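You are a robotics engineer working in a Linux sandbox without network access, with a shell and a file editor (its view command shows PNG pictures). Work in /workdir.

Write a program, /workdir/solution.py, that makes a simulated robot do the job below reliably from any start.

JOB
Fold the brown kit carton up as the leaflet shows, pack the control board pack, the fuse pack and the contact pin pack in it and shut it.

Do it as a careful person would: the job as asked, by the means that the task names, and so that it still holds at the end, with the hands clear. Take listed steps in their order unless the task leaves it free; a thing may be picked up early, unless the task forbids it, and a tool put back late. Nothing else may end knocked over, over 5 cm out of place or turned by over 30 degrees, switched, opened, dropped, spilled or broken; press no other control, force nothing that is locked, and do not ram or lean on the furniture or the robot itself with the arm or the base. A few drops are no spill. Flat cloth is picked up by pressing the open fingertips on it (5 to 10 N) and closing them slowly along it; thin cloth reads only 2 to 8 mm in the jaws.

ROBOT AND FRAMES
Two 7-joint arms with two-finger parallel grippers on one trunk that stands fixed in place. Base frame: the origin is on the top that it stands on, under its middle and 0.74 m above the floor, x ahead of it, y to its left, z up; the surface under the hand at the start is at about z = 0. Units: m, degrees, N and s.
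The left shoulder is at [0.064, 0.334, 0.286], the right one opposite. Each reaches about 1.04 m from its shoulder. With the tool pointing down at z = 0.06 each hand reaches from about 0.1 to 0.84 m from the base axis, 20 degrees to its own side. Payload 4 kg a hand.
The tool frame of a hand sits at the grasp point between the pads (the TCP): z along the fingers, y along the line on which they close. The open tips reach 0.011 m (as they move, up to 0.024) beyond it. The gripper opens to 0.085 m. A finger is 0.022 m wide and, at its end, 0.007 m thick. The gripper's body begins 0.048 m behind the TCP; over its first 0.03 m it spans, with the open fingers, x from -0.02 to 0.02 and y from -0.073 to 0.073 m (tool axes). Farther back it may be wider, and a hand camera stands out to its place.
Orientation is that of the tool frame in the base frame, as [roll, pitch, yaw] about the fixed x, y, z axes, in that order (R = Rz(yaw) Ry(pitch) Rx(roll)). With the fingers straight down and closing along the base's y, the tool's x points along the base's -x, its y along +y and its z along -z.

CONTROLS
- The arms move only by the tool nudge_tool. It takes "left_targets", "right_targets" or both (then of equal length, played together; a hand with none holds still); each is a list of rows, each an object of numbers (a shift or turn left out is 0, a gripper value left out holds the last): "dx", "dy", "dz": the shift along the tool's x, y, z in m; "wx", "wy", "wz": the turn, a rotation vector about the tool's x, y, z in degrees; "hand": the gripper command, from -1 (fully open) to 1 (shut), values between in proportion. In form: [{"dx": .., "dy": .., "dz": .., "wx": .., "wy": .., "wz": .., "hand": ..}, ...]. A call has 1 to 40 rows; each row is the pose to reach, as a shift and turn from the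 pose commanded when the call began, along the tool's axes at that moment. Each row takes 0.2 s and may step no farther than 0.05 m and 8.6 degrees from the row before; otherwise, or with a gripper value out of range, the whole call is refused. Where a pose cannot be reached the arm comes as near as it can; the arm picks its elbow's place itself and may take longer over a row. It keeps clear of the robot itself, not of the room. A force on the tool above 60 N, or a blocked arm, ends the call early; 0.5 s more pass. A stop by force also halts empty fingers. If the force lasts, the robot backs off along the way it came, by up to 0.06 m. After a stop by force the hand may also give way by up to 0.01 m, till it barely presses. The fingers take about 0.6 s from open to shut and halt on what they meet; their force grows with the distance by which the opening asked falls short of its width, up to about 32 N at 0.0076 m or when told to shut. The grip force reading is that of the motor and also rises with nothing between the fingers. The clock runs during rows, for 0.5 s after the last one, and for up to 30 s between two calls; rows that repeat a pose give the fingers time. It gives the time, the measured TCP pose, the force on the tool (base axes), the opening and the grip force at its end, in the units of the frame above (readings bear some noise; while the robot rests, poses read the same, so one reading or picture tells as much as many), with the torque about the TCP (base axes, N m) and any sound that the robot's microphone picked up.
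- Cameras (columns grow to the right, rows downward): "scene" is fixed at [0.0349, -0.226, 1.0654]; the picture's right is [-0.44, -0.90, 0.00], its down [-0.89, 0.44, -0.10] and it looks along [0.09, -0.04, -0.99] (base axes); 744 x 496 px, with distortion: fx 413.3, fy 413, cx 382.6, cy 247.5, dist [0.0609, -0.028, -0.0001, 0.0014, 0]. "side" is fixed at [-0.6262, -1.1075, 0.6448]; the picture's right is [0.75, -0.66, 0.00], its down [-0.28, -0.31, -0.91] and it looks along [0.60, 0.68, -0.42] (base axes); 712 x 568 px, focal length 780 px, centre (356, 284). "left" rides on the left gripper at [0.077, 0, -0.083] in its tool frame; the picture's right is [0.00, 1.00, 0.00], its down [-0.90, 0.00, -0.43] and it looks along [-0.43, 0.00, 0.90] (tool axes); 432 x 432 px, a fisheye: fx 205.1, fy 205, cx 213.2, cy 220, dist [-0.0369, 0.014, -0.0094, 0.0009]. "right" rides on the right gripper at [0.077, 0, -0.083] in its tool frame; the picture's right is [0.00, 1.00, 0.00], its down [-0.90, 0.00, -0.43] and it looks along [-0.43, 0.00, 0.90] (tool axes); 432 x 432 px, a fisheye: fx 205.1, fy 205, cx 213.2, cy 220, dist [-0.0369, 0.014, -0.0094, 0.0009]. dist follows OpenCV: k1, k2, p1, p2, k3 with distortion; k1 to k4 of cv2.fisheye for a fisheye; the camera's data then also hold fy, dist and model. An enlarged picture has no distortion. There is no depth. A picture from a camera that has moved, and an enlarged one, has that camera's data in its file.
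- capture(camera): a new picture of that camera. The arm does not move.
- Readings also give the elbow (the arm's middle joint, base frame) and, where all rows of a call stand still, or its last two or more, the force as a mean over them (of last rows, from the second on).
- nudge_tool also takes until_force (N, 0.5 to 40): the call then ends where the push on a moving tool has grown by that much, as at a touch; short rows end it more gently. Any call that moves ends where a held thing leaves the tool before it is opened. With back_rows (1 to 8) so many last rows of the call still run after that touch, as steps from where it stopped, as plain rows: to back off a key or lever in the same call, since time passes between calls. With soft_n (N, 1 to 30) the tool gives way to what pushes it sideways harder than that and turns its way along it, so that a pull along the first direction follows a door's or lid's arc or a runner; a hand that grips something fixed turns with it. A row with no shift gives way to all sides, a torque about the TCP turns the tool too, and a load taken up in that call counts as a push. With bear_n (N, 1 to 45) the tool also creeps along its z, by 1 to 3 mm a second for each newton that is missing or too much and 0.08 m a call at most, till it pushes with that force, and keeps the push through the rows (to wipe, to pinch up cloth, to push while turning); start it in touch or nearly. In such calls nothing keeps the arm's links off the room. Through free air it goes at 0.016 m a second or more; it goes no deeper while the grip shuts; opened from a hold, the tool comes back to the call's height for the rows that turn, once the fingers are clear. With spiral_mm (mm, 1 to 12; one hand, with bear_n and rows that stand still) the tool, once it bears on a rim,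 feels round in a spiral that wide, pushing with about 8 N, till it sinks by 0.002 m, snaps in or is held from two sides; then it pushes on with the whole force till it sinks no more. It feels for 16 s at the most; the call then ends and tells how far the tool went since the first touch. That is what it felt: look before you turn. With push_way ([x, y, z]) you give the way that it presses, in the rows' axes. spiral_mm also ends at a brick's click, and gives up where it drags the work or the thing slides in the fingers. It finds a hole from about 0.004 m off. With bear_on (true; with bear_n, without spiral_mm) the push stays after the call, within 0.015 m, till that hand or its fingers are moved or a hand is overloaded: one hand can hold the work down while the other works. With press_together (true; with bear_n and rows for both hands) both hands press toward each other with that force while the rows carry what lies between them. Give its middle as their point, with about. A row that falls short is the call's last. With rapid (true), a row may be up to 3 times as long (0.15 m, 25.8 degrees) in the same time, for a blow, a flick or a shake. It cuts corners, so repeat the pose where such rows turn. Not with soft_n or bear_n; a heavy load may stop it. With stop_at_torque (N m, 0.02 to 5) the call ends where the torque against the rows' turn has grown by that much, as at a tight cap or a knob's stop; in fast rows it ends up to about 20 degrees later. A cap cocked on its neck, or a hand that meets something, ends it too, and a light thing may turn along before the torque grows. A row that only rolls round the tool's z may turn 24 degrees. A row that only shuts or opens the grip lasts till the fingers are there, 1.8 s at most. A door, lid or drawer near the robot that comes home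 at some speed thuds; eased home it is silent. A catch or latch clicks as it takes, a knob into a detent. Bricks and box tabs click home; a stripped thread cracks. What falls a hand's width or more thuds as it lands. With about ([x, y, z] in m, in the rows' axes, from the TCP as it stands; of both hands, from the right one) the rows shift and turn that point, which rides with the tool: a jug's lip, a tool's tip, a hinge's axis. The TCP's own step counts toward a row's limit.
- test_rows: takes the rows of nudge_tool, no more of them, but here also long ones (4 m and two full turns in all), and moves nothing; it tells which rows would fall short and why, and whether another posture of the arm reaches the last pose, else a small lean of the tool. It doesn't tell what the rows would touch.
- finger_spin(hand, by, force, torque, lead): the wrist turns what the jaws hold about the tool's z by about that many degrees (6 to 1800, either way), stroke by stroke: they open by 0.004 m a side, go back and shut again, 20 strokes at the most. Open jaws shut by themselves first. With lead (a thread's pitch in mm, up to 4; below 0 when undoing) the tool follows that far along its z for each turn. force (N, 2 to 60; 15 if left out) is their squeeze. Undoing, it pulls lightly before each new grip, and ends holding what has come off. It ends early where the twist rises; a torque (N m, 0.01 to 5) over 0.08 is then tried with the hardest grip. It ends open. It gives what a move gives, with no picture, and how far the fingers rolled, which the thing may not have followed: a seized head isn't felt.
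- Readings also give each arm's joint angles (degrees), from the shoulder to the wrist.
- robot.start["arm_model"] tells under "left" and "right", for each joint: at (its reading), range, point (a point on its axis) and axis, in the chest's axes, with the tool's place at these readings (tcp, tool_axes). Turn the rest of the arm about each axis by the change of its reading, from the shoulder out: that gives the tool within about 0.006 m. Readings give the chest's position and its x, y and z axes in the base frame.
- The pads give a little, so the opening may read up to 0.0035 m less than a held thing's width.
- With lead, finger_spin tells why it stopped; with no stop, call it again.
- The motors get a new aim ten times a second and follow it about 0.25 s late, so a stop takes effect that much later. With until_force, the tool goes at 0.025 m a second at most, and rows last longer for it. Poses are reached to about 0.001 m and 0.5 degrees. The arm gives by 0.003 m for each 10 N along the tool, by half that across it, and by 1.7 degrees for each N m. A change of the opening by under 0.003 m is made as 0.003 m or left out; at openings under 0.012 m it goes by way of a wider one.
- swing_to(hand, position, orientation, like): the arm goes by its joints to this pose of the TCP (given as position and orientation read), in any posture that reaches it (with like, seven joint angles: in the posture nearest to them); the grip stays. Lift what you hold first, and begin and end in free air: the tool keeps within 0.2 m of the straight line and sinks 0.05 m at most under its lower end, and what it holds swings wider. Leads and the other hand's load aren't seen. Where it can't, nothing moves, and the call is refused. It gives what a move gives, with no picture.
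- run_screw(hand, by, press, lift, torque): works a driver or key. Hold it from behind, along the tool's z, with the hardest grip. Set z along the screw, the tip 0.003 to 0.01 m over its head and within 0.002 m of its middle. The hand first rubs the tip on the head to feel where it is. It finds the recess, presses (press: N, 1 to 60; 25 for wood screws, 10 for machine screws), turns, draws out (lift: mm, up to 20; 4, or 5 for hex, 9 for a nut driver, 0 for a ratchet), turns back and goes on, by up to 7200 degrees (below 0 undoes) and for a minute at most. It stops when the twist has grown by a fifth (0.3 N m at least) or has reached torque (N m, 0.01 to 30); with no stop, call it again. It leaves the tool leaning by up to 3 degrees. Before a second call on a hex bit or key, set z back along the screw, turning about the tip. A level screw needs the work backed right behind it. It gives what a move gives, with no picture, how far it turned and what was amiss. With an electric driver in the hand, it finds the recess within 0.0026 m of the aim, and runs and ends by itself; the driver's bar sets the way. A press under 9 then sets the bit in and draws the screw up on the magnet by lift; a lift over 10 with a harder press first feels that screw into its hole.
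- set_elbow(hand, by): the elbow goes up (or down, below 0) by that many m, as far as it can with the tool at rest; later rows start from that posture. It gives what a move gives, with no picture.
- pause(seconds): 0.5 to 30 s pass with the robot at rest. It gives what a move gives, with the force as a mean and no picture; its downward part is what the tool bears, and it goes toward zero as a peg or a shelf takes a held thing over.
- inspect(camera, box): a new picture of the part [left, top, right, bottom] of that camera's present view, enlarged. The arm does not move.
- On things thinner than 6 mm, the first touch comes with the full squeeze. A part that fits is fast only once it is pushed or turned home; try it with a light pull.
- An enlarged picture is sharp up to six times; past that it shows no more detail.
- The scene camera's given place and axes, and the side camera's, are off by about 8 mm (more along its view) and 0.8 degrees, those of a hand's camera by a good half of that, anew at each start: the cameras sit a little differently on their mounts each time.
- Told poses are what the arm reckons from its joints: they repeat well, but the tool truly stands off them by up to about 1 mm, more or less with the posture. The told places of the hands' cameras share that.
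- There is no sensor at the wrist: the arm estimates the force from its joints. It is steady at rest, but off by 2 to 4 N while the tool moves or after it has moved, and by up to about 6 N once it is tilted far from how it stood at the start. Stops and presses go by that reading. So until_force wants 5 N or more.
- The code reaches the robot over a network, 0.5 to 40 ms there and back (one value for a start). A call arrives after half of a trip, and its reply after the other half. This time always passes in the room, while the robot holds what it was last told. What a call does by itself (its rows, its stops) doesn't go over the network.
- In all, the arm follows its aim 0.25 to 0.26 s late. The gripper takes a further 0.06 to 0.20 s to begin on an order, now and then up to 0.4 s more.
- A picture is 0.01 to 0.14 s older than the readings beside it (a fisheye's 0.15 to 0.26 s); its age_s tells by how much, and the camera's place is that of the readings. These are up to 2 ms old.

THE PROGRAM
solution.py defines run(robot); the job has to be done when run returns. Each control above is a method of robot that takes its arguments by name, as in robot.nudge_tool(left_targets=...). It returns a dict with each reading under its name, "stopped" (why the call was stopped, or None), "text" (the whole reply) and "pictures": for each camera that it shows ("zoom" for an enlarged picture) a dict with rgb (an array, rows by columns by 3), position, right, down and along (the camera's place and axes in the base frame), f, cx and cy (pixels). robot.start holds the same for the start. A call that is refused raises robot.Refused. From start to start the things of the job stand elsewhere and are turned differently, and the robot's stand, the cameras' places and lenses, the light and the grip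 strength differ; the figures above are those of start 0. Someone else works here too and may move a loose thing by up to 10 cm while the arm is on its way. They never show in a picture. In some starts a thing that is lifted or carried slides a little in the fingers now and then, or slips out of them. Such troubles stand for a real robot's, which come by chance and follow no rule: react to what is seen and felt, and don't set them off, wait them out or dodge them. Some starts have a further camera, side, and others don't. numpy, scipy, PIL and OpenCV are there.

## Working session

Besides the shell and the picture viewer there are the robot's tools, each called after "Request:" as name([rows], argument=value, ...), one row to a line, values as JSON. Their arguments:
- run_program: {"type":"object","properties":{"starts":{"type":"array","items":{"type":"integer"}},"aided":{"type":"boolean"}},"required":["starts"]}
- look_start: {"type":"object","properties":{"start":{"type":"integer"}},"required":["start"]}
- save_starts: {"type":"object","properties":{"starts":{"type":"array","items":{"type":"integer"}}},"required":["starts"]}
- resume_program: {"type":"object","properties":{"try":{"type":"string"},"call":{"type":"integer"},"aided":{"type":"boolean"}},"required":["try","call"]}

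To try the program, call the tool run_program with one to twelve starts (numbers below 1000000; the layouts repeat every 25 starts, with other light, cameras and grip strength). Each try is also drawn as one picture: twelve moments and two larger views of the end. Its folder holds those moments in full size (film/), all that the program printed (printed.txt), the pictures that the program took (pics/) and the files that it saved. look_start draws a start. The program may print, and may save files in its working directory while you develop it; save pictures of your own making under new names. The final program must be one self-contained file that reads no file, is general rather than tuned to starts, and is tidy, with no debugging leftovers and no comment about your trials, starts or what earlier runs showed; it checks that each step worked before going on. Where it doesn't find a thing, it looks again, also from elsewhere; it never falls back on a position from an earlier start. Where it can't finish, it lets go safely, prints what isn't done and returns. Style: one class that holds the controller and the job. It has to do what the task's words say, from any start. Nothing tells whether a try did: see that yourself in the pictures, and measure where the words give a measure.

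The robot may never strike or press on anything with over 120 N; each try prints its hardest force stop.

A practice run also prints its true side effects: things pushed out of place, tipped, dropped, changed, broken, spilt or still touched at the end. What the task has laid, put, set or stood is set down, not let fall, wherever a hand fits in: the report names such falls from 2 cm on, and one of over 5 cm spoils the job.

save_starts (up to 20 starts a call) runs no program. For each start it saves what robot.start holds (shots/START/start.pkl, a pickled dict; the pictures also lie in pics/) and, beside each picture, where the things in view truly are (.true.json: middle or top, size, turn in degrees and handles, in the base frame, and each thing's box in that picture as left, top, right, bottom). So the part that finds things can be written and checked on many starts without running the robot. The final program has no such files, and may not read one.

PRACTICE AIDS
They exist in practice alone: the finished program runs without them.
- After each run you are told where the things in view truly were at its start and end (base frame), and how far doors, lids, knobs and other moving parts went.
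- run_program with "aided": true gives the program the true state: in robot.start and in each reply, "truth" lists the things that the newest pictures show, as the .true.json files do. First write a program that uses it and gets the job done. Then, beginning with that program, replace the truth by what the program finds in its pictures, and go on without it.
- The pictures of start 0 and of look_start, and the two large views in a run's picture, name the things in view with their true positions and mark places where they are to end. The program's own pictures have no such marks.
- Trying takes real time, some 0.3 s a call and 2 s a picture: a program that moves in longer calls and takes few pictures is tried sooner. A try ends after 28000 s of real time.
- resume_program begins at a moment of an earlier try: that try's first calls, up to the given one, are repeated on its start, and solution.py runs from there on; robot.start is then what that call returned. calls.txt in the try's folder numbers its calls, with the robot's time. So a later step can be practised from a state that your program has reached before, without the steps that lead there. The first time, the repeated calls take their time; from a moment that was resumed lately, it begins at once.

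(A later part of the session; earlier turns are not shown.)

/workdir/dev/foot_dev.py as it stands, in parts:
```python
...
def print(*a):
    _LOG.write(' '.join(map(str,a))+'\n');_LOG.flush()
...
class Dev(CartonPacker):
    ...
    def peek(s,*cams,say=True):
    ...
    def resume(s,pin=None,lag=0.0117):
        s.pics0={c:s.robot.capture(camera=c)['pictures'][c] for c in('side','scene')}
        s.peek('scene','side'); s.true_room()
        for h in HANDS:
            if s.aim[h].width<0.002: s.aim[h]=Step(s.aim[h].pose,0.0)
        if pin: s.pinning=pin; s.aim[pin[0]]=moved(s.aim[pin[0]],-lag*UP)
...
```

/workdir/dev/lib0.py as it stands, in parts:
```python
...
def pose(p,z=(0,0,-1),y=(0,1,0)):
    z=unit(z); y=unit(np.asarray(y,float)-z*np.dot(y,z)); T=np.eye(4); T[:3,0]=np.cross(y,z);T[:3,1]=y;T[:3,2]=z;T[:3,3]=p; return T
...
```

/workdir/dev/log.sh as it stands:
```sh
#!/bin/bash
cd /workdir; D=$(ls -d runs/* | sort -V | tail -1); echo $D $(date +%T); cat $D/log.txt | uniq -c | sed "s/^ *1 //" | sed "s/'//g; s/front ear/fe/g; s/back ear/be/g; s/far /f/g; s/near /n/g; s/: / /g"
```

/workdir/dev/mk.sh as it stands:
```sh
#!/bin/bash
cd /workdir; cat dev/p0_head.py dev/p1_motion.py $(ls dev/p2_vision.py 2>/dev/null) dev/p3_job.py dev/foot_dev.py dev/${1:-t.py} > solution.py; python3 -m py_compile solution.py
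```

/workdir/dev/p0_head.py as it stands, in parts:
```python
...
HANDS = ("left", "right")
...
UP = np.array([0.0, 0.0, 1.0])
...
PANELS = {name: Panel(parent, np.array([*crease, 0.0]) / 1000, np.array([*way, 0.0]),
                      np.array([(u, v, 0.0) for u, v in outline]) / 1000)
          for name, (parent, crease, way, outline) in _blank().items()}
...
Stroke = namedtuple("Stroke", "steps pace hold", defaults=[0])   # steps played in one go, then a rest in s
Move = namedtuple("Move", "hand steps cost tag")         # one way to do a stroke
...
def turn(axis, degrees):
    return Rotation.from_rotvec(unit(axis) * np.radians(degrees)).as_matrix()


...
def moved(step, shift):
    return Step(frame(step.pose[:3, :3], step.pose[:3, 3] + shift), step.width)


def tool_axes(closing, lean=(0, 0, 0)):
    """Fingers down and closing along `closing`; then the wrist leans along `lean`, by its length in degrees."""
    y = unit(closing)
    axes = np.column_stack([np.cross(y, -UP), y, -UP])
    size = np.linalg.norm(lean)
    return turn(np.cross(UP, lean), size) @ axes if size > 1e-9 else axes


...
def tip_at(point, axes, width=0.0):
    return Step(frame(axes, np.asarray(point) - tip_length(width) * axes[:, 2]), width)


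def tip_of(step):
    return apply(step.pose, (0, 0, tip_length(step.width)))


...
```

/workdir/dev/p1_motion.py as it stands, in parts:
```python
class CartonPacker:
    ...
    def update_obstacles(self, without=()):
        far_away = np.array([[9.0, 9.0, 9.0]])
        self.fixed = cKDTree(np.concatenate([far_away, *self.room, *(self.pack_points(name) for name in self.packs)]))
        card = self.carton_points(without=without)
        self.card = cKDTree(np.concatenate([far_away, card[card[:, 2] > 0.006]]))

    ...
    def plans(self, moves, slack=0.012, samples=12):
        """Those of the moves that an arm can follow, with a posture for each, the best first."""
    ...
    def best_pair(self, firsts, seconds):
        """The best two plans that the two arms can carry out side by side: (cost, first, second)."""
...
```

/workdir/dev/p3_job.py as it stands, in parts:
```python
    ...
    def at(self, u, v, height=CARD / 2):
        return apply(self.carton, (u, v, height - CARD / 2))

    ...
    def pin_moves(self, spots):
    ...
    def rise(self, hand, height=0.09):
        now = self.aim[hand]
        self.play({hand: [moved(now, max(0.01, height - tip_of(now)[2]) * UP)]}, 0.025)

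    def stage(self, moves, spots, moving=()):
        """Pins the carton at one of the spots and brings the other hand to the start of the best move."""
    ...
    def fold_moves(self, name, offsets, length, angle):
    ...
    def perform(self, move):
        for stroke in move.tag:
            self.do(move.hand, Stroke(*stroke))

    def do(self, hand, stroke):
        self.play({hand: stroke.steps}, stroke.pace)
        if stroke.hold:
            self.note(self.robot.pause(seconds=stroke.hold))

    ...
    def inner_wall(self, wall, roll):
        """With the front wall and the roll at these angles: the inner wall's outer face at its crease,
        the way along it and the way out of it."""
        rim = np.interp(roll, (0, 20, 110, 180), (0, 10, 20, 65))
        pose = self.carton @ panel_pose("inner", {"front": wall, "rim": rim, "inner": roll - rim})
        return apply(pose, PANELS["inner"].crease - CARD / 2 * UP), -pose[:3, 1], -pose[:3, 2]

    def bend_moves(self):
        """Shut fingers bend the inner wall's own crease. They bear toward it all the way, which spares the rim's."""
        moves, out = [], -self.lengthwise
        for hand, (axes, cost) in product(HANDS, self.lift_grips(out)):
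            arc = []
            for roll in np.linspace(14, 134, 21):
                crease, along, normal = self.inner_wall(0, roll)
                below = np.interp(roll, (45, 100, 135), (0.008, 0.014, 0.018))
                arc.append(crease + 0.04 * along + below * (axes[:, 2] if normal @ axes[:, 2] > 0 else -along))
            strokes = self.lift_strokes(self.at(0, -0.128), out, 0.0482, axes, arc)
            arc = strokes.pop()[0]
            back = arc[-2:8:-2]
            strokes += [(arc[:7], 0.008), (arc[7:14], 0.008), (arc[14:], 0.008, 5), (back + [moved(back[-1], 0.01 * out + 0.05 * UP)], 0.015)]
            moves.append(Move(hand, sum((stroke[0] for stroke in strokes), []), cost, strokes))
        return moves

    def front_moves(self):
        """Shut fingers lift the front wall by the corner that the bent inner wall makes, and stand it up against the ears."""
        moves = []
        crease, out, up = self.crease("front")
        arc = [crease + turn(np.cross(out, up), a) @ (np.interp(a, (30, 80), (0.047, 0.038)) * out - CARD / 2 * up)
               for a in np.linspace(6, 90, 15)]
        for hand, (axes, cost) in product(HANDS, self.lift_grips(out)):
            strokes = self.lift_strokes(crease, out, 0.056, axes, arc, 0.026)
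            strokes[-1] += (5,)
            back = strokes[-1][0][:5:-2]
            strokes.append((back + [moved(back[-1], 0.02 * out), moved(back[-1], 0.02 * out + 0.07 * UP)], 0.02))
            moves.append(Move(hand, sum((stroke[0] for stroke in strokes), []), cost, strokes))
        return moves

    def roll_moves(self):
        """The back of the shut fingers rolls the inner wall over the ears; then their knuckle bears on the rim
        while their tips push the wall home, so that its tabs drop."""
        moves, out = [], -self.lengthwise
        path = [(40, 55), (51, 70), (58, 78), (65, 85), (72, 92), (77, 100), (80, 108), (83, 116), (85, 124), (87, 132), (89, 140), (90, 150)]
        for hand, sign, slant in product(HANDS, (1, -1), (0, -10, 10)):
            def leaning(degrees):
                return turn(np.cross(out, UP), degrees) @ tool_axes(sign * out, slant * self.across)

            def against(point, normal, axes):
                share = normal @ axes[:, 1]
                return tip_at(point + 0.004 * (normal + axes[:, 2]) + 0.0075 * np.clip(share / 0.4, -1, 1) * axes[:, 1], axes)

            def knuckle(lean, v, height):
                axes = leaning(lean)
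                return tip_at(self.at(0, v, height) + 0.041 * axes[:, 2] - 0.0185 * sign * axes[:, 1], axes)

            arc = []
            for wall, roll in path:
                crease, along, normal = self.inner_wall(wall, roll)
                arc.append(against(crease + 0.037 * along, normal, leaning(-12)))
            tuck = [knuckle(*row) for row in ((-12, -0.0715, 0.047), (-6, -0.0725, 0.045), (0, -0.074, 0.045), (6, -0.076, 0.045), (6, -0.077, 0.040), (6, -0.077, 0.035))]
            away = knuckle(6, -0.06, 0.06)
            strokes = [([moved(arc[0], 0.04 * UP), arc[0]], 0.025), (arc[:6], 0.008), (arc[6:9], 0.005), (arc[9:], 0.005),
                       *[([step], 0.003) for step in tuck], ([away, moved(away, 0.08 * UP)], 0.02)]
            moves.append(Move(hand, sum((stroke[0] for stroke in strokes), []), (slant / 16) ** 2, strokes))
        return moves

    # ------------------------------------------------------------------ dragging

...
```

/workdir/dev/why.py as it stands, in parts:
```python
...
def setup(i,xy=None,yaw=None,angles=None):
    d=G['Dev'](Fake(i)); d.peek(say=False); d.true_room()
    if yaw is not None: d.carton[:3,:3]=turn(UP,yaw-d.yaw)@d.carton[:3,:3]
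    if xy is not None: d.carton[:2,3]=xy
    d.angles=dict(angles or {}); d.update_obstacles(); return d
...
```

```bash
cd /workdir && dev/log.sh
```

```text
runs/042_start5 11:11:38
#4 t361 TRUE [ 0.2546 -0.0192] 3.2 {front 49.6, rim 2.6, inner 67.4, fside 85.5, ffe 85.1, fbe 83.4, nside 83.4, nfe 86.0, nbe 83.4}
#5 stage right [-0.17, 0.2, -0.96, -0.0, -1.0, -0.0] [ 12.  16. -15. 130. -17.  40.  -9.] pin (left, (0, 0.09)) [-0.35, -0.36, -0.86, 0.0, -1.0, 0.0] F [-0.1, 1.7, 31.2] 4s
  #6 t366 r tip [  -0.9 -125.8   69.5] lag [-0.2  0.3 -0. ] F [ 1. -1.  0.] w 0.0 
      {front 49.6, rim 2.6, inner 67.4, fside 85.5, ffe 85.1, fbe 83.4, nside 83.4, nfe 86.0, nbe 83.4}
  #8 t369 r tip [ -0.5 -46.5  59.4] lag [ 0.1 -0.   0.5] F [ 1. -2.  1.] w 0.0 
      {front 88.3, rim 5.3, inner 87.9, fside 85.5, ffe 89.4, fbe 83.4, nside 83.4, nfe 89.3, nbe 83.4}
  #10 t371 r tip [ -0.4 -35.4  40.3] lag [ 0.2 -0.3  0.5] F [ 0. -1.  2.] w 0.0 
      {front 88.3, rim 8.4, inner 111.4, fside 85.5, ffe 89.4, fbe 83.4, nside 83.4, nfe 89.3, nbe 83.4}
  #12 t372 r tip [ -0.3 -38.1  26.5] lag [0.3 2.4 4. ] F [-1.  4.  9.] w 0.0 
      {front 89.8, rim 17.6, inner 121.8, fside 85.5, ffe 89.7, fbe 83.4, nside 84.9, nfe 89.6, nbe 83.4}
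  #14 t374 r tip [ -0.4 -39.9  20. ] lag [6.3 5.1 8.7] F [ 4.  8. 20.] w 0.0 
      {front 89.6, rim 28.5, inner 119.7, fside 86.2, ffe 89.5, fbe 83.4, nside 86.0, nfe 89.5, nbe 83.4}
  #16 t375 r tip [ -0.6 -43.3  16.5] lag [6.1 6.6 9.8] F [ 5. 11. 21.] w 0.0 
      {front 89.9, rim 31.3, inner 122.7, fside 86.6, ffe 89.5, fbe 83.4, nside 86.5, nfe 89.5, nbe 83.4}
  #18 t376 r tip [ -0.7 -46.9  13.3] lag [5.9 8.6 8.8] F [ 3. 15. 19.] w 0.0 
      {front 90.1, rim 35.7, inner 124.0, fside 87.0, ffe 89.6, fbe 83.4, nside 86.9, nfe 89.6, nbe 83.4}
  #20 t377 r tip [ -1.4 -51.4  10.5] lag [ 5.3 10.2  7.7] F [ 3. 17. 14.] w 0.0 
      {front 90.3, rim 41.1, inner 124.1, fside 87.3, ffe 89.6, fbe 83.4, nside 87.3, nfe 89.6, nbe 83.4}
  #22 t378 r tip [ -1.4 -51.9  10.1] lag [ 5.2 10.9 12.3] F [ 1. 18. 25.] w 0.0 
      {front 90.1, rim 43.1, inner 122.8, fside 87.4, ffe 89.6, fbe 83.4, nside 87.4, nfe 89.6, nbe 83.4}
  #24 t379 r tip [ -1.1 -52.3   9.4] lag [ 5.4 10.8 16.6] F [-1. 17. 37.] w 0.0 
      {front 90.0, rim 46.1, inner 120.6, fside 87.5, ffe 89.5, fbe 83.4, nside 87.5, nfe 89.5, nbe 83.4}
  #26 t381 r tip [ -7.2 -46.3  98.2] lag [-0.1 -0.5  0.3] F [ 2.  1. -1.] w 0.0 
      {front 51.8, rim 20.9, inner 72.9, fside 87.5, ffe 85.4, fbe 83.4, nside 87.5, nfe 86.0, nbe 83.4}
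#29 t381 TRUE [ 0.2542 -0.0206] 2.9 {front 51.8, rim 20.9, inner 72.9, fside 87.5, ffe 85.4, fbe 83.4, nside 87.5, nfe 86.0, nbe 83.4}
```

```bash
cd /workdir
python3 - <<'E'
s=open('dev/p3_job.py').read()
s=s.replace("for roll in np.linspace(14, 134, 21):","for roll in np.linspace(14, 120, 21):")
s=s.replace("(arc[14:], 0.008, 5)","(arc[14:], 0.008, 2)")
a=s.index('    def roll_moves(self):'); b=s.index('    # ------------------------------------------------------------------ dragging')
new='''    def roll_moves(self):
        """The back of the shut fingers rolls the inner wall over the ears; then their knuckle bears on the rim
        while their tips push the wall home, so that its tabs drop."""
        moves, out = [], -self.lengthwise
        path = [(40, 45), (51, 60), (58, 68), (65, 76), (72, 84), (77, 92), (81, 100), (84, 108), (86, 116), (88, 124), (89, 132), (90, 140),
                (90, 148), (90, 156), (90, 164), (90, 172)]
        for hand, sign, slant in product(HANDS, (1, -1), (0, -10, 10)):
            def leaning(degrees):
                return turn(np.cross(out, UP), degrees) @ tool_axes(sign * out, slant * self.across)

            def against(point, normal, axes):
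                share = normal @ axes[:, 1]
                return tip_at(point + 0.004 * (normal + axes[:, 2]) + 0.0075 * np.clip(share / 0.4, -1, 1) * axes[:, 1], axes)

            arc = []
            for wall, roll in path:
                crease, along, normal = self.inner_wall(wall, roll)
                arc.append(against(crease + np.interp(roll, (100, 172), (0.03, 0.036)) * along, normal, leaning(4)))
            tuck = [tip_at(self.at(0, v, height), leaning(lean)) for lean, v, height in (
                (4, -0.060, 0.015), (4, -0.065, 0.014), (4, -0.065, 0.007), (4, -0.065, 0.001), (8, -0.068, 0.001), (8, -0.068, -0.004))]
            away = tip_at(self.at(0, -0.05, 0.022), leaning(8))
            strokes = [([moved(arc[0], 0.04 * UP), arc[0]], 0.025), (arc[:7], 0.008), (arc[7:10], 0.005), (arc[10:13], 0.005), (arc[13:], 0.005),
                       *[([step], 0.003) for step in tuck], ([away, moved(away, 0.08 * UP)], 0.02)]
            moves.append(Move(hand, sum((stroke[0] for stroke in strokes), []), (slant / 16) ** 2, strokes))
        return moves

'''
s=s[:a]+new+s[b:]
open('dev/p3_job.py','w').write(s)
E
cat > dev/t.py <<'E'
def trial(d):
    d.resume(('right',(0.04,0)),0.0115)
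    back=[(0,0.09,0)]
    W=('front','rim','inner')
    d.perform(d.stage(d.bend_moves(),back,W)); d.peek('scene','side')
    d.perform(d.stage(d.front_moves(),back,W)); d.peek('scene','side')
    d.watch=(d.at(0,-0.06,0.03),0.13); d.loud=True
    d.perform(d.stage(d.roll_moves(),back,W))
    d.peek('scene','side')
E
dev/mk.sh
```

```text
(no output)
```

Request:
resume_program(try="runs/039_start5", call=114, aided=true)

```text
start 5: the program ran to its end; ended at 371 s after 65 calls; force stops 0; side effects: kit back is still touched; picture: runs/043_start5/film.png
truly, at the start (base frame, m): brown kit carton middle [0.224, -0.134, 0.002], turned -3.0 degrees; control board pack middle [0.197, 0.263, 0.01], turned 39.0 degrees; brown kit carton inside top [0.224, -0.132, 0.003], turned -3.0 degrees; fuse pack middle [0.318, 0.268, 0.009], turned -61.0 degrees; contact pin pack middle [0.278, -0.442, 0.009], turned 5.0 degrees; brown kit carton right lid wing middle [0.34, 0.059, 0.002], turned to 0.0 degrees (shut 90.0, open 0.0); brown kit carton right back ear middle [0.344, -0.04, 0.002], turned to 0.0 degrees (shut 90.0, open 0.0); brown kit carton right front ear middle [0.333, -0.243, 0.002], turned to -0.0 degrees (shut 90.0, open 0.0); brown kit carton right side middle [0.339, -0.14, 0.002], turned to 0.0 degrees (shut 90.0, open 0.0); brown kit carton lid middle [0.234, 0.062, 0.002], turned to 0.0 degrees (shut 90.0, open 0.0); brown kit carton back wall middle [0.229, -0.034, 0.002], turned to -0.0 degrees (shut 90.0, open 0.0); brown kit carton lid flap middle [0.239, 0.153, 0.002], turned to 0.0 degrees (shut 90.0, open 0.0); brown kit carton inner wall middle [0.215, -0.289, 0.002], turned to 0.0 degrees (shut 90.0, open 0.0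); brown kit carton wall top middle [0.217, -0.262, 0.002], turned to -0.0 degrees (shut 90.0, open 0.0); brown kit carton front wall middle [0.218, -0.235, 0.002], turned to -0.0 degrees (shut 90.0, open 0.0); brown kit carton left lid wing middle [0.129, 0.071, 0.002], turned to 0.0 degrees (shut 90.0, open 0.0)
truly, at the end (base frame, m): brown kit carton middle [0.254, -0.019, 0.001], turned 3.0 degrees; control board pack middle [0.197, 0.314, 0.01], turned 3.0 degrees; brown kit carton inside top [0.254, -0.018, 0.003], turned 3.0 degrees; fuse pack middle [0.333, 0.285, 0.009], turned -64.0 degrees; contact pin pack middle [0.278, -0.442, 0.009], turned 5.0 degrees; brown kit carton back wall middle [0.249, 0.081, 0.001], turned to 0.1 degrees (shut 90.0, open 0.0); brown kit carton left back ear middle [0.182, 0.053, 0.028], turned to 83.4 degrees (shut 90.0, open 0.0); brown kit carton right back ear middle [0.316, 0.061, 0.027], turned to 83.4 degrees (shut 90.0, open 0.0); brown kit carton lid middle [0.243, 0.177, 0.002], turned to -0.0 degrees (shut 90.0, open 0.0); brown kit carton left front ear middle [0.193, -0.098, 0.029], turned to 85.9 degrees (shut 90.0, open 0.0); brown kit carton right front ear middle [0.323, -0.091, 0.028], turned to 84.9 degrees (shut 90.0, open 0.0); brown kit carton left side middle [0.16, -0.025, 0.025], turned to 83.4 degrees (shut 90.0, open 0.0); brown kit carton right side middle [0.347, -0.014, 0.026], turned to 85.6 degrees (shut 90.0, open 0.0); brown kit carton front wall middle [0.26, -0.12, 0.002], turned to 1.9 degrees (shut 90.0, open 0.0); brown kit carton inner wall middle [0.262, -0.165, 0.022], turned to 51.7 degrees (shut 90.0, open 0.0); brown kit carton wall top middle [0.261, -0.147, 0.003], turned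 to -0.4 degrees (shut 90.0, open 0.0)
truly, parts that move: brown kit carton right lid wing turns from 90 (shut) to 0 (open) degrees: 0 at the start, 0 to 0.1 on the way, 0.1 at the end; brown kit carton right back ear turns from 90 (shut) to 0 (open) degrees: 0 at the start, 0 to 83.5 on the way, 83.4 at the end; brown kit carton right front ear turns from 90 (shut) to 0 (open) degrees: -0 at the start, -0 to 85 on the way, 84.9 at the end; brown kit carton right side turns from 90 (shut) to 0 (open) degrees: 0 at the start, 0 to 85.6 on the way, 85.6 at the end; brown kit carton lid turns from 90 (shut) to 0 (open) degrees: 0 at the start, -0.1 to 0.1 on the way, -0 at the end; brown kit carton back wall turns from 90 (shut) to 0 (open) degrees: -0 at the start, -0 to 0.1 on the way, 0.1 at the end; brown kit carton lid flap turns from 90 (shut) to 0 (open) degrees: 0 at the start, 0 to 0 on the way, 0 at the end; brown kit carton inner wall turns from 90 (shut) to 0 (open) degrees: 0 at the start, 0 to 101.4 on the way, 51.7 at the end
```

```bash
cd /workdir && dev/log.sh | sed 's/, fbe [0-9.]*//; s/, nbe [0-9.]*//'
```

```text
runs/043_start5 11:16:53
#4 t277 TRUE [ 0.256  -0.0208] 4.3 {fside 85.6, ffe 85.0, nside 83.5, nfe 86.0}
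#11 stage right [0.0, -0.24, -0.97, -1.0, -0.0, -0.0] [  48.   17.    6.  133.   15.   40. -140.] pin (left, (0, 0.09)) [0.0, 0.0, -1.0, 0.0, -1.0, 0.0] F [-2.7, 5.6, 37.4] 19s
#23 t315 TRUE [ 0.255  -0.0196] 3.7 {front 1.1, rim 2.1, inner 54.9, fside 85.6, ffe 85.0, nside 83.5, nfe 86.0}
#24 stage right [-0.0, -0.07, -1.0, -1.0, -0.0, 0.0] [  39.   14.    0.  135.    6.   33. -130.] pin (left, (0, 0.09)) [0.0, 0.0, -1.0, 0.0, -1.0, 0.0] F [-2.0, 7.5, 38.3] 3s
#34 t341 TRUE [ 0.2542 -0.0192] 3.1 {front 1.9, inner 51.7, fside 85.6, ffe 84.9, nside 83.5, nfe 85.9}
  #35 t343 l tip [-0.1 88.8 90.4] lag [0.1 0.6 0.4] F [ 0. -1.  1.] w 0.0 
  #38 t352 l tip [-10.5  84.4  20.8] lag [-0.6  0.1 -0.6] F [ 0.  0. -1.] w 0.0 
  #39 t354 l tip [-10.2  84.2   6.7] lag [-0.4  0.1 11.2] F [ 0.  3. 30.] w 0.0 
#39 stage right [-0.0, -0.07, -1.0, 0.0, -1.0, 0.0] [ 34.  15. -13. 130.  10.  38. -52.] pin (left, (0, 0.09)) [-0.35, -0.35, -0.87, 0.0, -1.0, 0.0] F [0.1, 2.9, 29.7] 16s
  #40 t355 r tip [  -0.5 -133.3   63.3] lag [-0.4  0.  -0.2] F [ 0.  1. -1.] w 0.0 
      {front 1.9, inner 51.7, fside 85.6, ffe 84.9, nside 83.5, nfe 85.9}
  #42 t358 r tip [ -0.7 -54.   56.7] lag [-0.7  0.3  0.3] F [ 0.  0. -0.] w 0.0 
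      {front 1.9, inner 51.7, fside 85.6, ffe 84.9, nside 83.4, nfe 85.9}
  #44 t360 r tip [ -0.  -38.6  38. ] lag [ 0.  -0.3 -0.5] F [-0.  1. -0.] w 0.0 
      {front 1.9, inner 51.7, fside 85.6, ffe 84.9, nside 83.4, nfe 85.9}
  #46 t362 r tip [ -0.5 -42.4  24. ] lag [-0.5 -0.1  0.3] F [ 1.  1. -0.] w 0.0 
      {front 1.9, inner 51.7, fside 85.6, ffe 84.9, nside 83.4, nfe 85.9}
  #48 t363 r tip [  0.  -53.4  13.2] lag [ 0.   0.1 -0.2] F [-0.  1. -1.] w 0.0 
      {front 1.9, inner 51.7, fside 85.6, ffe 84.9, nside 83.4, nfe 85.9}
  #50 t365 r tip [  0.1 -60.2  15.3] lag [ 0.2 -0.2  0.3] F [-1.  1. -0.] w 0.0 
      {front 1.9, inner 51.7, fside 85.6, ffe 84.9, nside 83.4, nfe 85.9}
  #52 t366 r tip [  0.2 -65.4  14.1] lag [ 0.2 -0.4  0.1] F [-0.  1. -0.] w 0.0 
      {front 1.9, inner 51.7, fside 85.6, ffe 84.9, nside 83.4, nfe 85.9}
  #54 t367 r tip [ -0.1 -64.7   7. ] lag [-0.1  0.4 -0. ] F [ 0.  0. -0.] w 0.0 
      {front 1.9, inner 51.7, fside 85.6, ffe 84.9, nside 83.4, nfe 85.9}
  #56 t368 r tip [ -0.2 -65.4   3. ] lag [-0.2 -0.3  2. ] F [-0. -0.  4.] w 0.0 
      {front 1.9, inner 51.7, fside 85.6, ffe 84.9, nside 83.4, nfe 85.9}
  #58 t368 r tip [  0.1 -66.1   3.1] lag [0.1 1.8 2.1] F [0. 3. 5.] w 0.0 
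      {front 1.9, inner 51.7, fside 85.6, ffe 84.9, nside 83.4, nfe 85.9}
  #60 t369 r tip [  0.1 -66.1   2.7] lag [0.1 1.8 6.7] F [-2.  2. 17.] w 0.0 
      {front 1.9, inner 51.7, fside 85.6, ffe 84.9, nside 83.4, nfe 85.9}
  #62 t371 r tip [ -0.7 -50.3 102.9] lag [-0.7 -0.3  0.9] F [ 0.  1. -1.] w 0.0 
      {front 1.9, inner 51.7, fside 85.6, ffe 84.9, nside 83.4, nfe 85.9}
#65 t371 TRUE [ 0.2544 -0.0192] 3.2 {front 1.9, inner 51.7, fside 85.6, ffe 84.9, nside 83.4, nfe 85.9}
```

```bash
cd /workdir && sed -i 's/axes, arc, 0.026)/axes, arc, 0.045)/' dev/p3_job.py && cat > dev/t.py <<'E'
def trial(d):
    d.resume(('left',(0,0.09)),0.0115)
    back=[(0,0.09,0)]
    W=('front','rim','inner'); d.loud=True
    d.perform(d.stage(d.front_moves(),back,W)); 
    if d.peek('scene','side')['front']<40: return
    d.watch=(d.at(0,-0.06,0.03),0.13)
    d.perform(d.stage(d.roll_moves(),back,W))
    d.peek('scene','side')
E
dev/mk.sh; sed -n 133,139p runs/043_start5/calls.txt
```

```text
133 310.1 s nudge_tool
134 312.7 s pause
135 315.2 s nudge_tool
136 315.2 s capture
137 315.2 s capture
138 317.1 s swing_to
139 318.6 s nudge_tool
```

Request:
resume_program(try="runs/043_start5", call=135, aided=true)

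```text
start 5: the program ran to its end; ended at 373 s after 46 calls; force stops 0; side effects: kit back is still touched; picture: runs/044_start5/film.png
truly, at the start (base frame, m): brown kit carton middle [0.224, -0.134, 0.002], turned -3.0 degrees; control board pack middle [0.197, 0.263, 0.01], turned 39.0 degrees; brown kit carton inside top [0.224, -0.132, 0.003], turned -3.0 degrees; fuse pack middle [0.318, 0.268, 0.009], turned -61.0 degrees; contact pin pack middle [0.278, -0.442, 0.009], turned 5.0 degrees; brown kit carton right lid wing middle [0.34, 0.059, 0.002], turned to 0.0 degrees (shut 90.0, open 0.0); brown kit carton right back ear middle [0.344, -0.04, 0.002], turned to 0.0 degrees (shut 90.0, open 0.0); brown kit carton right front ear middle [0.333, -0.243, 0.002], turned to -0.0 degrees (shut 90.0, open 0.0); brown kit carton right side middle [0.339, -0.14, 0.002], turned to 0.0 degrees (shut 90.0, open 0.0); brown kit carton lid middle [0.234, 0.062, 0.002], turned to 0.0 degrees (shut 90.0, open 0.0); brown kit carton back wall middle [0.229, -0.034, 0.002], turned to -0.0 degrees (shut 90.0, open 0.0); brown kit carton lid flap middle [0.239, 0.153, 0.002], turned to 0.0 degrees (shut 90.0, open 0.0); brown kit carton inner wall middle [0.215, -0.289, 0.002], turned to 0.0 degrees (shut 90.0, open 0.0); brown kit carton wall top middle [0.217, -0.262, 0.002], turned to -0.0 degrees (shut 90.0, open 0.0); brown kit carton front wall middle [0.218, -0.235, 0.002], turned to -0.0 degrees (shut 90.0, open 0.0); brown kit carton left lid wing middle [0.129, 0.071, 0.002], turned to 0.0 degrees (shut 90.0, open 0.0)
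truly, at the end (base frame, m): brown kit carton middle [0.255, -0.022, 0.001], turned 4.0 degrees; control board pack middle [0.197, 0.314, 0.01], turned 4.0 degrees; brown kit carton inside top [0.255, -0.021, 0.003], turned 4.0 degrees; fuse pack middle [0.332, 0.285, 0.009], turned -63.0 degrees; contact pin pack middle [0.278, -0.442, 0.009], turned 5.0 degrees; brown kit carton back wall middle [0.249, 0.078, 0.001], turned to 0.1 degrees (shut 90.0, open 0.0); brown kit carton left back ear middle [0.185, 0.05, 0.027], turned to 83.4 degrees (shut 90.0, open 0.0); brown kit carton right back ear middle [0.316, 0.058, 0.026], turned to 83.4 degrees (shut 90.0, open 0.0); brown kit carton inner wall middle [0.26, -0.107, 0.055], turned to 71.3 degrees (shut 90.0, open 0.0); brown kit carton wall top middle [0.262, -0.128, 0.043], turned to 34.3 degrees (shut 90.0, open 0.0); brown kit carton lid middle [0.243, 0.174, 0.002], turned to -0.0 degrees (shut 90.0, open 0.0); brown kit carton front wall middle [0.261, -0.114, 0.021], turned to 52.0 degrees (shut 90.0, open 0.0); brown kit carton left front ear middle [0.197, -0.101, 0.027], turned to 86.0 degrees (shut 90.0, open 0.0); brown kit carton right front ear middle [0.323, -0.093, 0.026], turned to 86.0 degrees (shut 90.0, open 0.0); brown kit carton left side middle [0.163, -0.028, 0.026], turned to 87.6 degrees (shut 90.0, open 0.0); brown kit carton right side middle [0.347, -0.016, 0.026], turned to 88.3 degrees (shut 90.0, open 0.0)
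truly, parts that move: brown kit carton right lid wing turns from 90 (shut) to 0 (open) degrees: 0 at the start, 0 to 0.1 on the way, 0.1 at the end; brown kit carton right back ear turns from 90 (shut) to 0 (open) degrees: 0 at the start, 0 to 83.5 on the way, 83.4 at the end; brown kit carton right front ear turns from 90 (shut) to 0 (open) degrees: -0 at the start, -0 to 90.2 on the way, 86 at the end; brown kit carton right side turns from 90 (shut) to 0 (open) degrees: 0 at the start, 0 to 88.3 on the way, 88.3 at the end; brown kit carton lid turns from 90 (shut) to 0 (open) degrees: 0 at the start, -0.1 to 0.1 on the way, -0 at the end; brown kit carton back wall turns from 90 (shut) to 0 (open) degrees: -0 at the start, -0 to 0.2 on the way, 0.1 at the end; brown kit carton lid flap turns from 90 (shut) to 0 (open) degrees: 0 at the start, 0 to 0 on the way, 0 at the end; brown kit carton inner wall turns from 90 (shut) to 0 (open) degrees: 0 at the start, 0 to 124.2 on the way, 71.3 at the end
```

```bash
cd /workdir && dev/log.sh | sed 's/, fbe [0-9.]*//; s/, nbe [0-9.]*//'
```

```text
runs/044_start5 11:21:32
#4 t315 TRUE [ 0.255  -0.0196] 3.7 {front 1.1, rim 2.1, inner 54.9, fside 85.6, ffe 85.0, nside 83.5, nfe 86.0}
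#5 stage right [-0.0, -0.07, -1.0, -1.0, -0.0, 0.0] [  33.   13.   -2.  137.    7.   32. -128.] pin (left, (0, 0.09)) [0.0, 0.0, -1.0, 0.0, -1.0, -0.0] F [-2.2, 7.4, 38.5] 4s
  #6 t319 r tip [  -0.2 -189.2   12.1] lag [-0.2 -0.6 -0.2] F [1. 0. 1.] w 0.0 
  #7 t322 r tip [  -0.  -143.5    1.2] lag [ 0.  -7.5  0.9] F [  3. -17.   6.] w 0.0 
  #8 t324 r tip [  -1.1 -136.9   25.3] lag [-1.  -7.5  0.5] F [  1. -13.   3.] w 0.0 
  #10 t331 r tip [  -0.2 -142.6    1. ] lag [-0.2 -3.9  0.7] F [ 2. -9.  3.] w 0.0 
  #11 t335 r tip [ -0.2 -89.8  40. ] lag [-0.2 -0.6 -0.3] F [-2. -2.  1.] w 0.0 
  #13 t343 r tip [  -0.2 -142.3  101.9] lag [-0.2 -0.3  0.7] F [-0. -1.  1.] w 0.0 
#15 t343 TRUE [ 0.2546 -0.0194] 3.3 {front 50.0, rim 2.2, inner 55.3, fside 85.5, ffe 85.1, nside 83.4, nfe 86.0}
  #16 t345 l tip [-0.2 88.7 88.1] lag [ 0.3 -0.7 -1.9] F [-1. -1.  0.] w 0.0 
  #19 t354 l tip [-10.   84.3  21. ] lag [-0.2  0.  -0.4] F [ 0.  1. -1.] w 0.0 
  #20 t356 l tip [-9.3 84.3  6.8] lag [ 0.4  0.2 11.4] F [-1.  2. 30.] w 0.0 
#20 stage right [-0.0, -0.07, -1.0, 0.0, -1.0, 0.0] [ 34.  15. -13. 130.  10.  38. -51.] pin (left, (0, 0.09)) [-0.35, -0.35, -0.87, 0.0, -1.0, 0.0] F [-1.3, 2.2, 30.1] 18s
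  #21 t357 r tip [  -0.2 -132.9   63.7] lag [-0.2  0.4  0.2] F [ 0.  1. -0.] w 0.0 
      {front 50.0, rim 2.2, inner 55.3, fside 85.5, ffe 85.1, nside 83.4, nfe 86.0}
  #23 t360 r tip [ -0.3 -54.6  56.7] lag [-0.3 -0.4  0.3] F [-0. -1.  2.] w 0.0 
      {front 90.5, rim 7.9, inner 84.5, fside 85.5, ffe 90.1, nside 83.4, nfe 90.6}
  #25 t362 r tip [  0.6 -37.6  39.9] lag [0.5 0.5 1.4] F [1. 0. 2.] w 0.0 
      {front 90.5, rim 10.2, inner 107.3, fside 85.5, ffe 90.2, nside 83.4, nfe 90.7}
  #27 t364 r tip [  1.1 -39.1  28. ] lag [1.  3.  4.3] F [1. 3. 7.] w 0.0 
      {front 89.9, rim 15.2, inner 117.8, fside 85.5, ffe 89.8, nside 84.0, nfe 89.8}
  #29 t365 r tip [  1.3 -44.8  20.3] lag [1.2 8.2 6.9] F [-3. 10. 14.] w 0.0 
      {front 89.6, rim 31.9, inner 118.7, fside 86.2, ffe 89.5, nside 85.7, nfe 89.5}
  #31 t366 r tip [  1.8 -51.   16.2] lag [1.6 8.6 1.3] F [-1. 13. -2.] w 0.0 
      {front 90.1, rim 39.6, inner 122.4, fside 86.8, ffe 89.6, nside 86.8, nfe 89.6}
  #33 t367 r tip [  2.  -55.4  15.3] lag [1.9 9.1 1.4] F [-1. 15. -4.] w 0.0 
      {front 90.4, rim 44.4, inner 124.2, fside 87.2, ffe 89.7, nside 87.2, nfe 89.7}
  #35 t369 r tip [  2.3 -57.2  12.6] lag [2.1 7.5 5.6] F [-1. 10. 11.] w 0.0 
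      {front 90.5, rim 51.1, inner 122.6, fside 87.6, ffe 89.9, nside 87.6, nfe 89.9}
  #37 t370 r tip [  2.2 -57.5  12.1] lag [ 2.1  7.4 11.1] F [-2.  9. 24.] w 0.0 
      {front 90.4, rim 54.1, inner 120.4, fside 87.7, ffe 89.8, nside 87.7, nfe 89.8}
  #39 t370 r tip [  2.1 -59.8  10.6] lag [1.8 8.  9.6] F [-0. 10. 21.] w 0.0 
      {front 90.5, rim 58.1, inner 120.0, fside 87.9, ffe 89.9, nside 87.9, nfe 89.9}
  #41 t371 r tip [  2.2 -59.4   9.2] lag [ 2.   8.5 13.2] F [-2.  9. 30.] w 0.0 
      {front 89.8, rim 69.7, inner 108.4, fside 88.3, ffe 89.6, nside 88.3, nfe 89.6}
  #43 t373 r tip [ -0.3 -49.6 102.2] lag [-0.4  0.2  0.2] F [-0.  1. -0.] w 0.0 
      {front 52.0, rim 34.3, inner 71.3, fside 88.3, ffe 86.0, nside 87.6, nfe 86.0}
#46 t373 TRUE [ 0.255  -0.0222] 3.8 {front 52.0, rim 34.3, inner 71.3, fside 88.3, ffe 86.0, nside 87.6, nfe 86.0}
```

```bash
cd /workdir && cat > dev/t.py <<'E'
def trial(d):
    d.resume(('left',(0,0.09)),0.0115); d.loud=True
    d.watch=(d.at(0,-0.06,0.03),0.1)
    out=-d.lengthwise
    def rel(dl,dv,dz):
        a=d.aim['right']; d.do('right',Stroke([tip_at(tip_of(a)-dv*out+dz*UP,turn(np.cross(out,UP),dl)@a.pose[:3,:3])],0.003))
    rel(0,0,0.004); rel(3,-0.003,0); rel(3,-0.003,0); rel(0,0,-0.005); rel(0,0,-0.005); rel(0,0.015,0.025); d.rise('right')
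    d.peek('scene','side')
E
dev/mk.sh; tail -8 runs/044_start5/calls.txt
```

```text
174 370.3 s nudge_tool
175 370.3 s inspect
176 371.2 s nudge_tool
177 371.3 s inspect
178 373.0 s nudge_tool
179 373.0 s inspect
180 373.1 s capture
181 373.1 s capture
```

Request:
resume_program(try="runs/044_start5", call=177, aided=true)

```text
start 5: the program ran to its end; ended at 380 s after 19 calls; force stops 0; side effects: kit back is still touched; picture: runs/045_start5/film.png
truly, at the start (base frame, m): brown kit carton middle [0.224, -0.134, 0.002], turned -3.0 degrees; control board pack middle [0.197, 0.263, 0.01], turned 39.0 degrees; brown kit carton inside top [0.224, -0.132, 0.003], turned -3.0 degrees; fuse pack middle [0.318, 0.268, 0.009], turned -61.0 degrees; contact pin pack middle [0.278, -0.442, 0.009], turned 5.0 degrees; brown kit carton right lid wing middle [0.34, 0.059, 0.002], turned to 0.0 degrees (shut 90.0, open 0.0); brown kit carton right back ear middle [0.344, -0.04, 0.002], turned to 0.0 degrees (shut 90.0, open 0.0); brown kit carton right front ear middle [0.333, -0.243, 0.002], turned to -0.0 degrees (shut 90.0, open 0.0); brown kit carton right side middle [0.339, -0.14, 0.002], turned to 0.0 degrees (shut 90.0, open 0.0); brown kit carton lid middle [0.234, 0.062, 0.002], turned to 0.0 degrees (shut 90.0, open 0.0); brown kit carton back wall middle [0.229, -0.034, 0.002], turned to -0.0 degrees (shut 90.0, open 0.0); brown kit carton lid flap middle [0.239, 0.153, 0.002], turned to 0.0 degrees (shut 90.0, open 0.0); brown kit carton inner wall middle [0.215, -0.289, 0.002], turned to 0.0 degrees (shut 90.0, open 0.0); brown kit carton wall top middle [0.217, -0.262, 0.002], turned to -0.0 degrees (shut 90.0, open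 0.0); brown kit carton front wall middle [0.218, -0.235, 0.002], turned to -0.0 degrees (shut 90.0, open 0.0); brown kit carton left lid wing middle [0.129, 0.071, 0.002], turned to 0.0 degrees (shut 90.0, open 0.0)
truly, at the end (base frame, m): brown kit carton middle [0.255, -0.022, 0.001], turned 4.0 degrees; control board pack middle [0.197, 0.314, 0.01], turned 4.0 degrees; brown kit carton inside top [0.255, -0.021, 0.003], turned 4.0 degrees; fuse pack middle [0.332, 0.285, 0.009], turned -63.0 degrees; contact pin pack middle [0.278, -0.442, 0.009], turned 5.0 degrees; brown kit carton back wall middle [0.249, 0.078, 0.001], turned to 0.1 degrees (shut 90.0, open 0.0); brown kit carton wall top middle [0.26, -0.096, 0.05], turned to 80.1 degrees (shut 90.0, open 0.0); brown kit carton left back ear middle [0.185, 0.05, 0.026], turned to 83.4 degrees (shut 90.0, open 0.0); brown kit carton right back ear middle [0.315, 0.058, 0.026], turned to 83.4 degrees (shut 90.0, open 0.0); brown kit carton inner wall middle [0.26, -0.092, 0.027], turned to 98.9 degrees (shut 90.0, open 0.0); brown kit carton front wall middle [0.26, -0.099, 0.026], turned to 89.5 degrees (shut 90.0, open 0.0); brown kit carton left front ear middle [0.197, -0.1, 0.026], turned to 89.6 degrees (shut 90.0, open 0.0); brown kit carton right front ear middle [0.322, -0.092, 0.026], turned to 89.6 degrees (shut 90.0, open 0.0); brown kit carton lid middle [0.243, 0.173, 0.002], turned to -0.0 degrees (shut 90.0, open 0.0); brown kit carton left side middle [0.163, -0.028, 0.026], turned to 88.8 degrees (shut 90.0, open 0.0); brown kit carton right side middle [0.347, -0.017, 0.026], turned to 88.8 degrees (shut 90.0, open 0.0)
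truly, parts that move: brown kit carton right lid wing turns from 90 (shut) to 0 (open) degrees: 0 at the start, 0 to 0.1 on the way, 0.1 at the end; brown kit carton right back ear turns from 90 (shut) to 0 (open) degrees: 0 at the start, 0 to 83.4 on the way, 83.4 at the end; brown kit carton right front ear turns from 90 (shut) to 0 (open) degrees: -0 at the start, -0 to 90.2 on the way, 89.6 at the end; brown kit carton right side turns from 90 (shut) to 0 (open) degrees: 0 at the start, 0 to 88.8 on the way, 88.8 at the end; brown kit carton lid turns from 90 (shut) to 0 (open) degrees: 0 at the start, 0 to 0.1 on the way, -0 at the end; brown kit carton back wall turns from 90 (shut) to 0 (open) degrees: -0 at the start, -0 to 0.2 on the way, 0.1 at the end; brown kit carton lid flap turns from 90 (shut) to 0 (open) degrees: 0 at the start, 0 to 0 on the way, 0 at the end; brown kit carton inner wall turns from 90 (shut) to 0 (open) degrees: 0 at the start, 0 to 124.2 on the way, 98.9 at the end
```

```bash
cd /workdir && dev/log.sh | sed 's/, fbe [0-9.]*//; s/, nbe [0-9.]*//'
```

```text
runs/045_start5 11:25:32
#4 t371 TRUE [ 0.255  -0.0222] 3.8 {front 89.8, rim 69.7, inner 108.4, fside 88.3, ffe 89.6, nside 88.3, nfe 89.6}
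  #5 t372 r tip [  1.5 -56.7   9.3] lag [ 0.   0.  -3.9] F [-0. 11. 19.] w 0.0 
      {front 89.8, rim 69.7, inner 108.4, fside 88.3, ffe 89.6, nside 88.3, nfe 89.6}
  #7 t373 r tip [  1.6 -57.4   7.9] lag [ 0.1  2.2 -5.3] F [-1. 14. 16.] w 0.0 
      {front 89.8, rim 69.7, inner 108.5, fside 88.3, ffe 89.6, nside 88.3, nfe 89.6}
  #9 t374 r tip [  1.6 -59.1   6.5] lag [ 0.1  3.4 -6.7] F [-0. 17. 12.] w 0.0 
      {front 89.9, rim 69.6, inner 110.4, fside 88.3, ffe 89.6, nside 88.3, nfe 89.6}
  #11 t375 r tip [  1.7 -59.2   6.2] lag [ 0.1  3.4 -2. ] F [-2. 16. 23.] w 0.0 
      {front 89.8, rim 72.5, inner 107.7, fside 88.4, ffe 89.6, nside 88.4, nfe 89.6}
  #13 nudge_tool [heard click, click]
  #13 t376 r tip [  1.9 -59.1   5. ] lag [0.3 3.6 1.8] F [-2. 14. 34.] w 0.0 
      {front 89.6, rim 81.3, inner 99.1, fside 88.8, ffe 89.6, nside 88.8, nfe 89.6}
  #15 t378 r tip [ -0.3 -56.8  15.2] lag [ -1.6  -9.  -13. ] F [-0.  1. -2.] w 0.0 
      {front 89.5, rim 80.1, inner 98.9, fside 88.8, ffe 89.6, nside 88.8, nfe 89.6}
  #17 t380 r tip [ -0.3 -55.5  77.1] lag [ -1.7  -7.7 -12.9] F [ 0.  2. -0.] w 0.0 
#19 t380 TRUE [ 0.255  -0.0224] 3.7 {front 89.5, rim 80.1, inner 98.9, fside 88.8, ffe 89.6, nside 88.8, nfe 89.6}
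```

```bash
cd /workdir
cat > /tmp/w.py <<'E'
import sys,time; sys.path.insert(0,'/workdir/dev')
from why import *
BOX={n:90 for n in PANELS if n.endswith(('side','ear')) or n in('front','rim','inner')}
d=setup(5,(0.255,-0.022),3.7,BOX)
print(np.degrees(d.arms['left']['low']),np.degrees(d.arms['left']['high']))
d.room=[]
for xy in ((0.255,-0.022),(0.255,-0.13),(0.255,-0.24)):
  d.carton[:2,3]=xy; d.update_obstacles()
  for n,L,sp in(('far wing',0.04,[(-0.03,0.21),(-0.06,0.21)]),('near wing',0.04,[(0.03,0.21),(0.06,0.21)]),('flap',0.0394,[(0,0.14),(0,0.17)])):
    P=d.plans(d.fold_moves(n,(0,),L,165)); Q=d.plans(d.pin_moves([(*s,0) for s in sp]),slack=0); c,a,b=d.best_pair(P,Q); print(xy,n,len(P),round(c,1),a and (a.move.hand,round(a.cost,1),b.move.tag,round(b.cost,1)))
E
python3 /tmp/w.py; tail -4 runs/045_start5/calls.txt
```

```text
[-175. -126. -175.    2. -175. -117. -175.] [175. 126. 175. 145. 175. 117. 175.]
(0.255, -0.022) far wing 85 2.5 ('left', np.float64(1.4), (-0.06, 0.21), np.float64(0.8))
(0.255, -0.022) near wing 62 1.4 ('right', np.float64(0.4), (0.06, 0.21), np.float64(0.7))
(0.255, -0.022) flap 90 inf None
(0.255, -0.13) far wing 126 2.0 ('left', np.float64(0.6), (-0.06, 0.21), np.float64(1.1))
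(0.255, -0.13) near wing 131 1.5 ('right', np.float64(0.6), (0.06, 0.21), np.float64(0.6))
(0.255, -0.13) flap 124 inf None
(0.255, -0.24) far wing 131 2.1 ('right', np.float64(0.5), (-0.06, 0.21), np.float64(0.7))
(0.255, -0.24) near wing 125 3.7 ('left', np.float64(2.7), (0.06, 0.21), np.float64(0.6))
(0.255, -0.24) flap 136 inf None
193 378.4 s inspect
194 379.5 s nudge_tool
195 379.6 s capture
196 379.6 s capture
```

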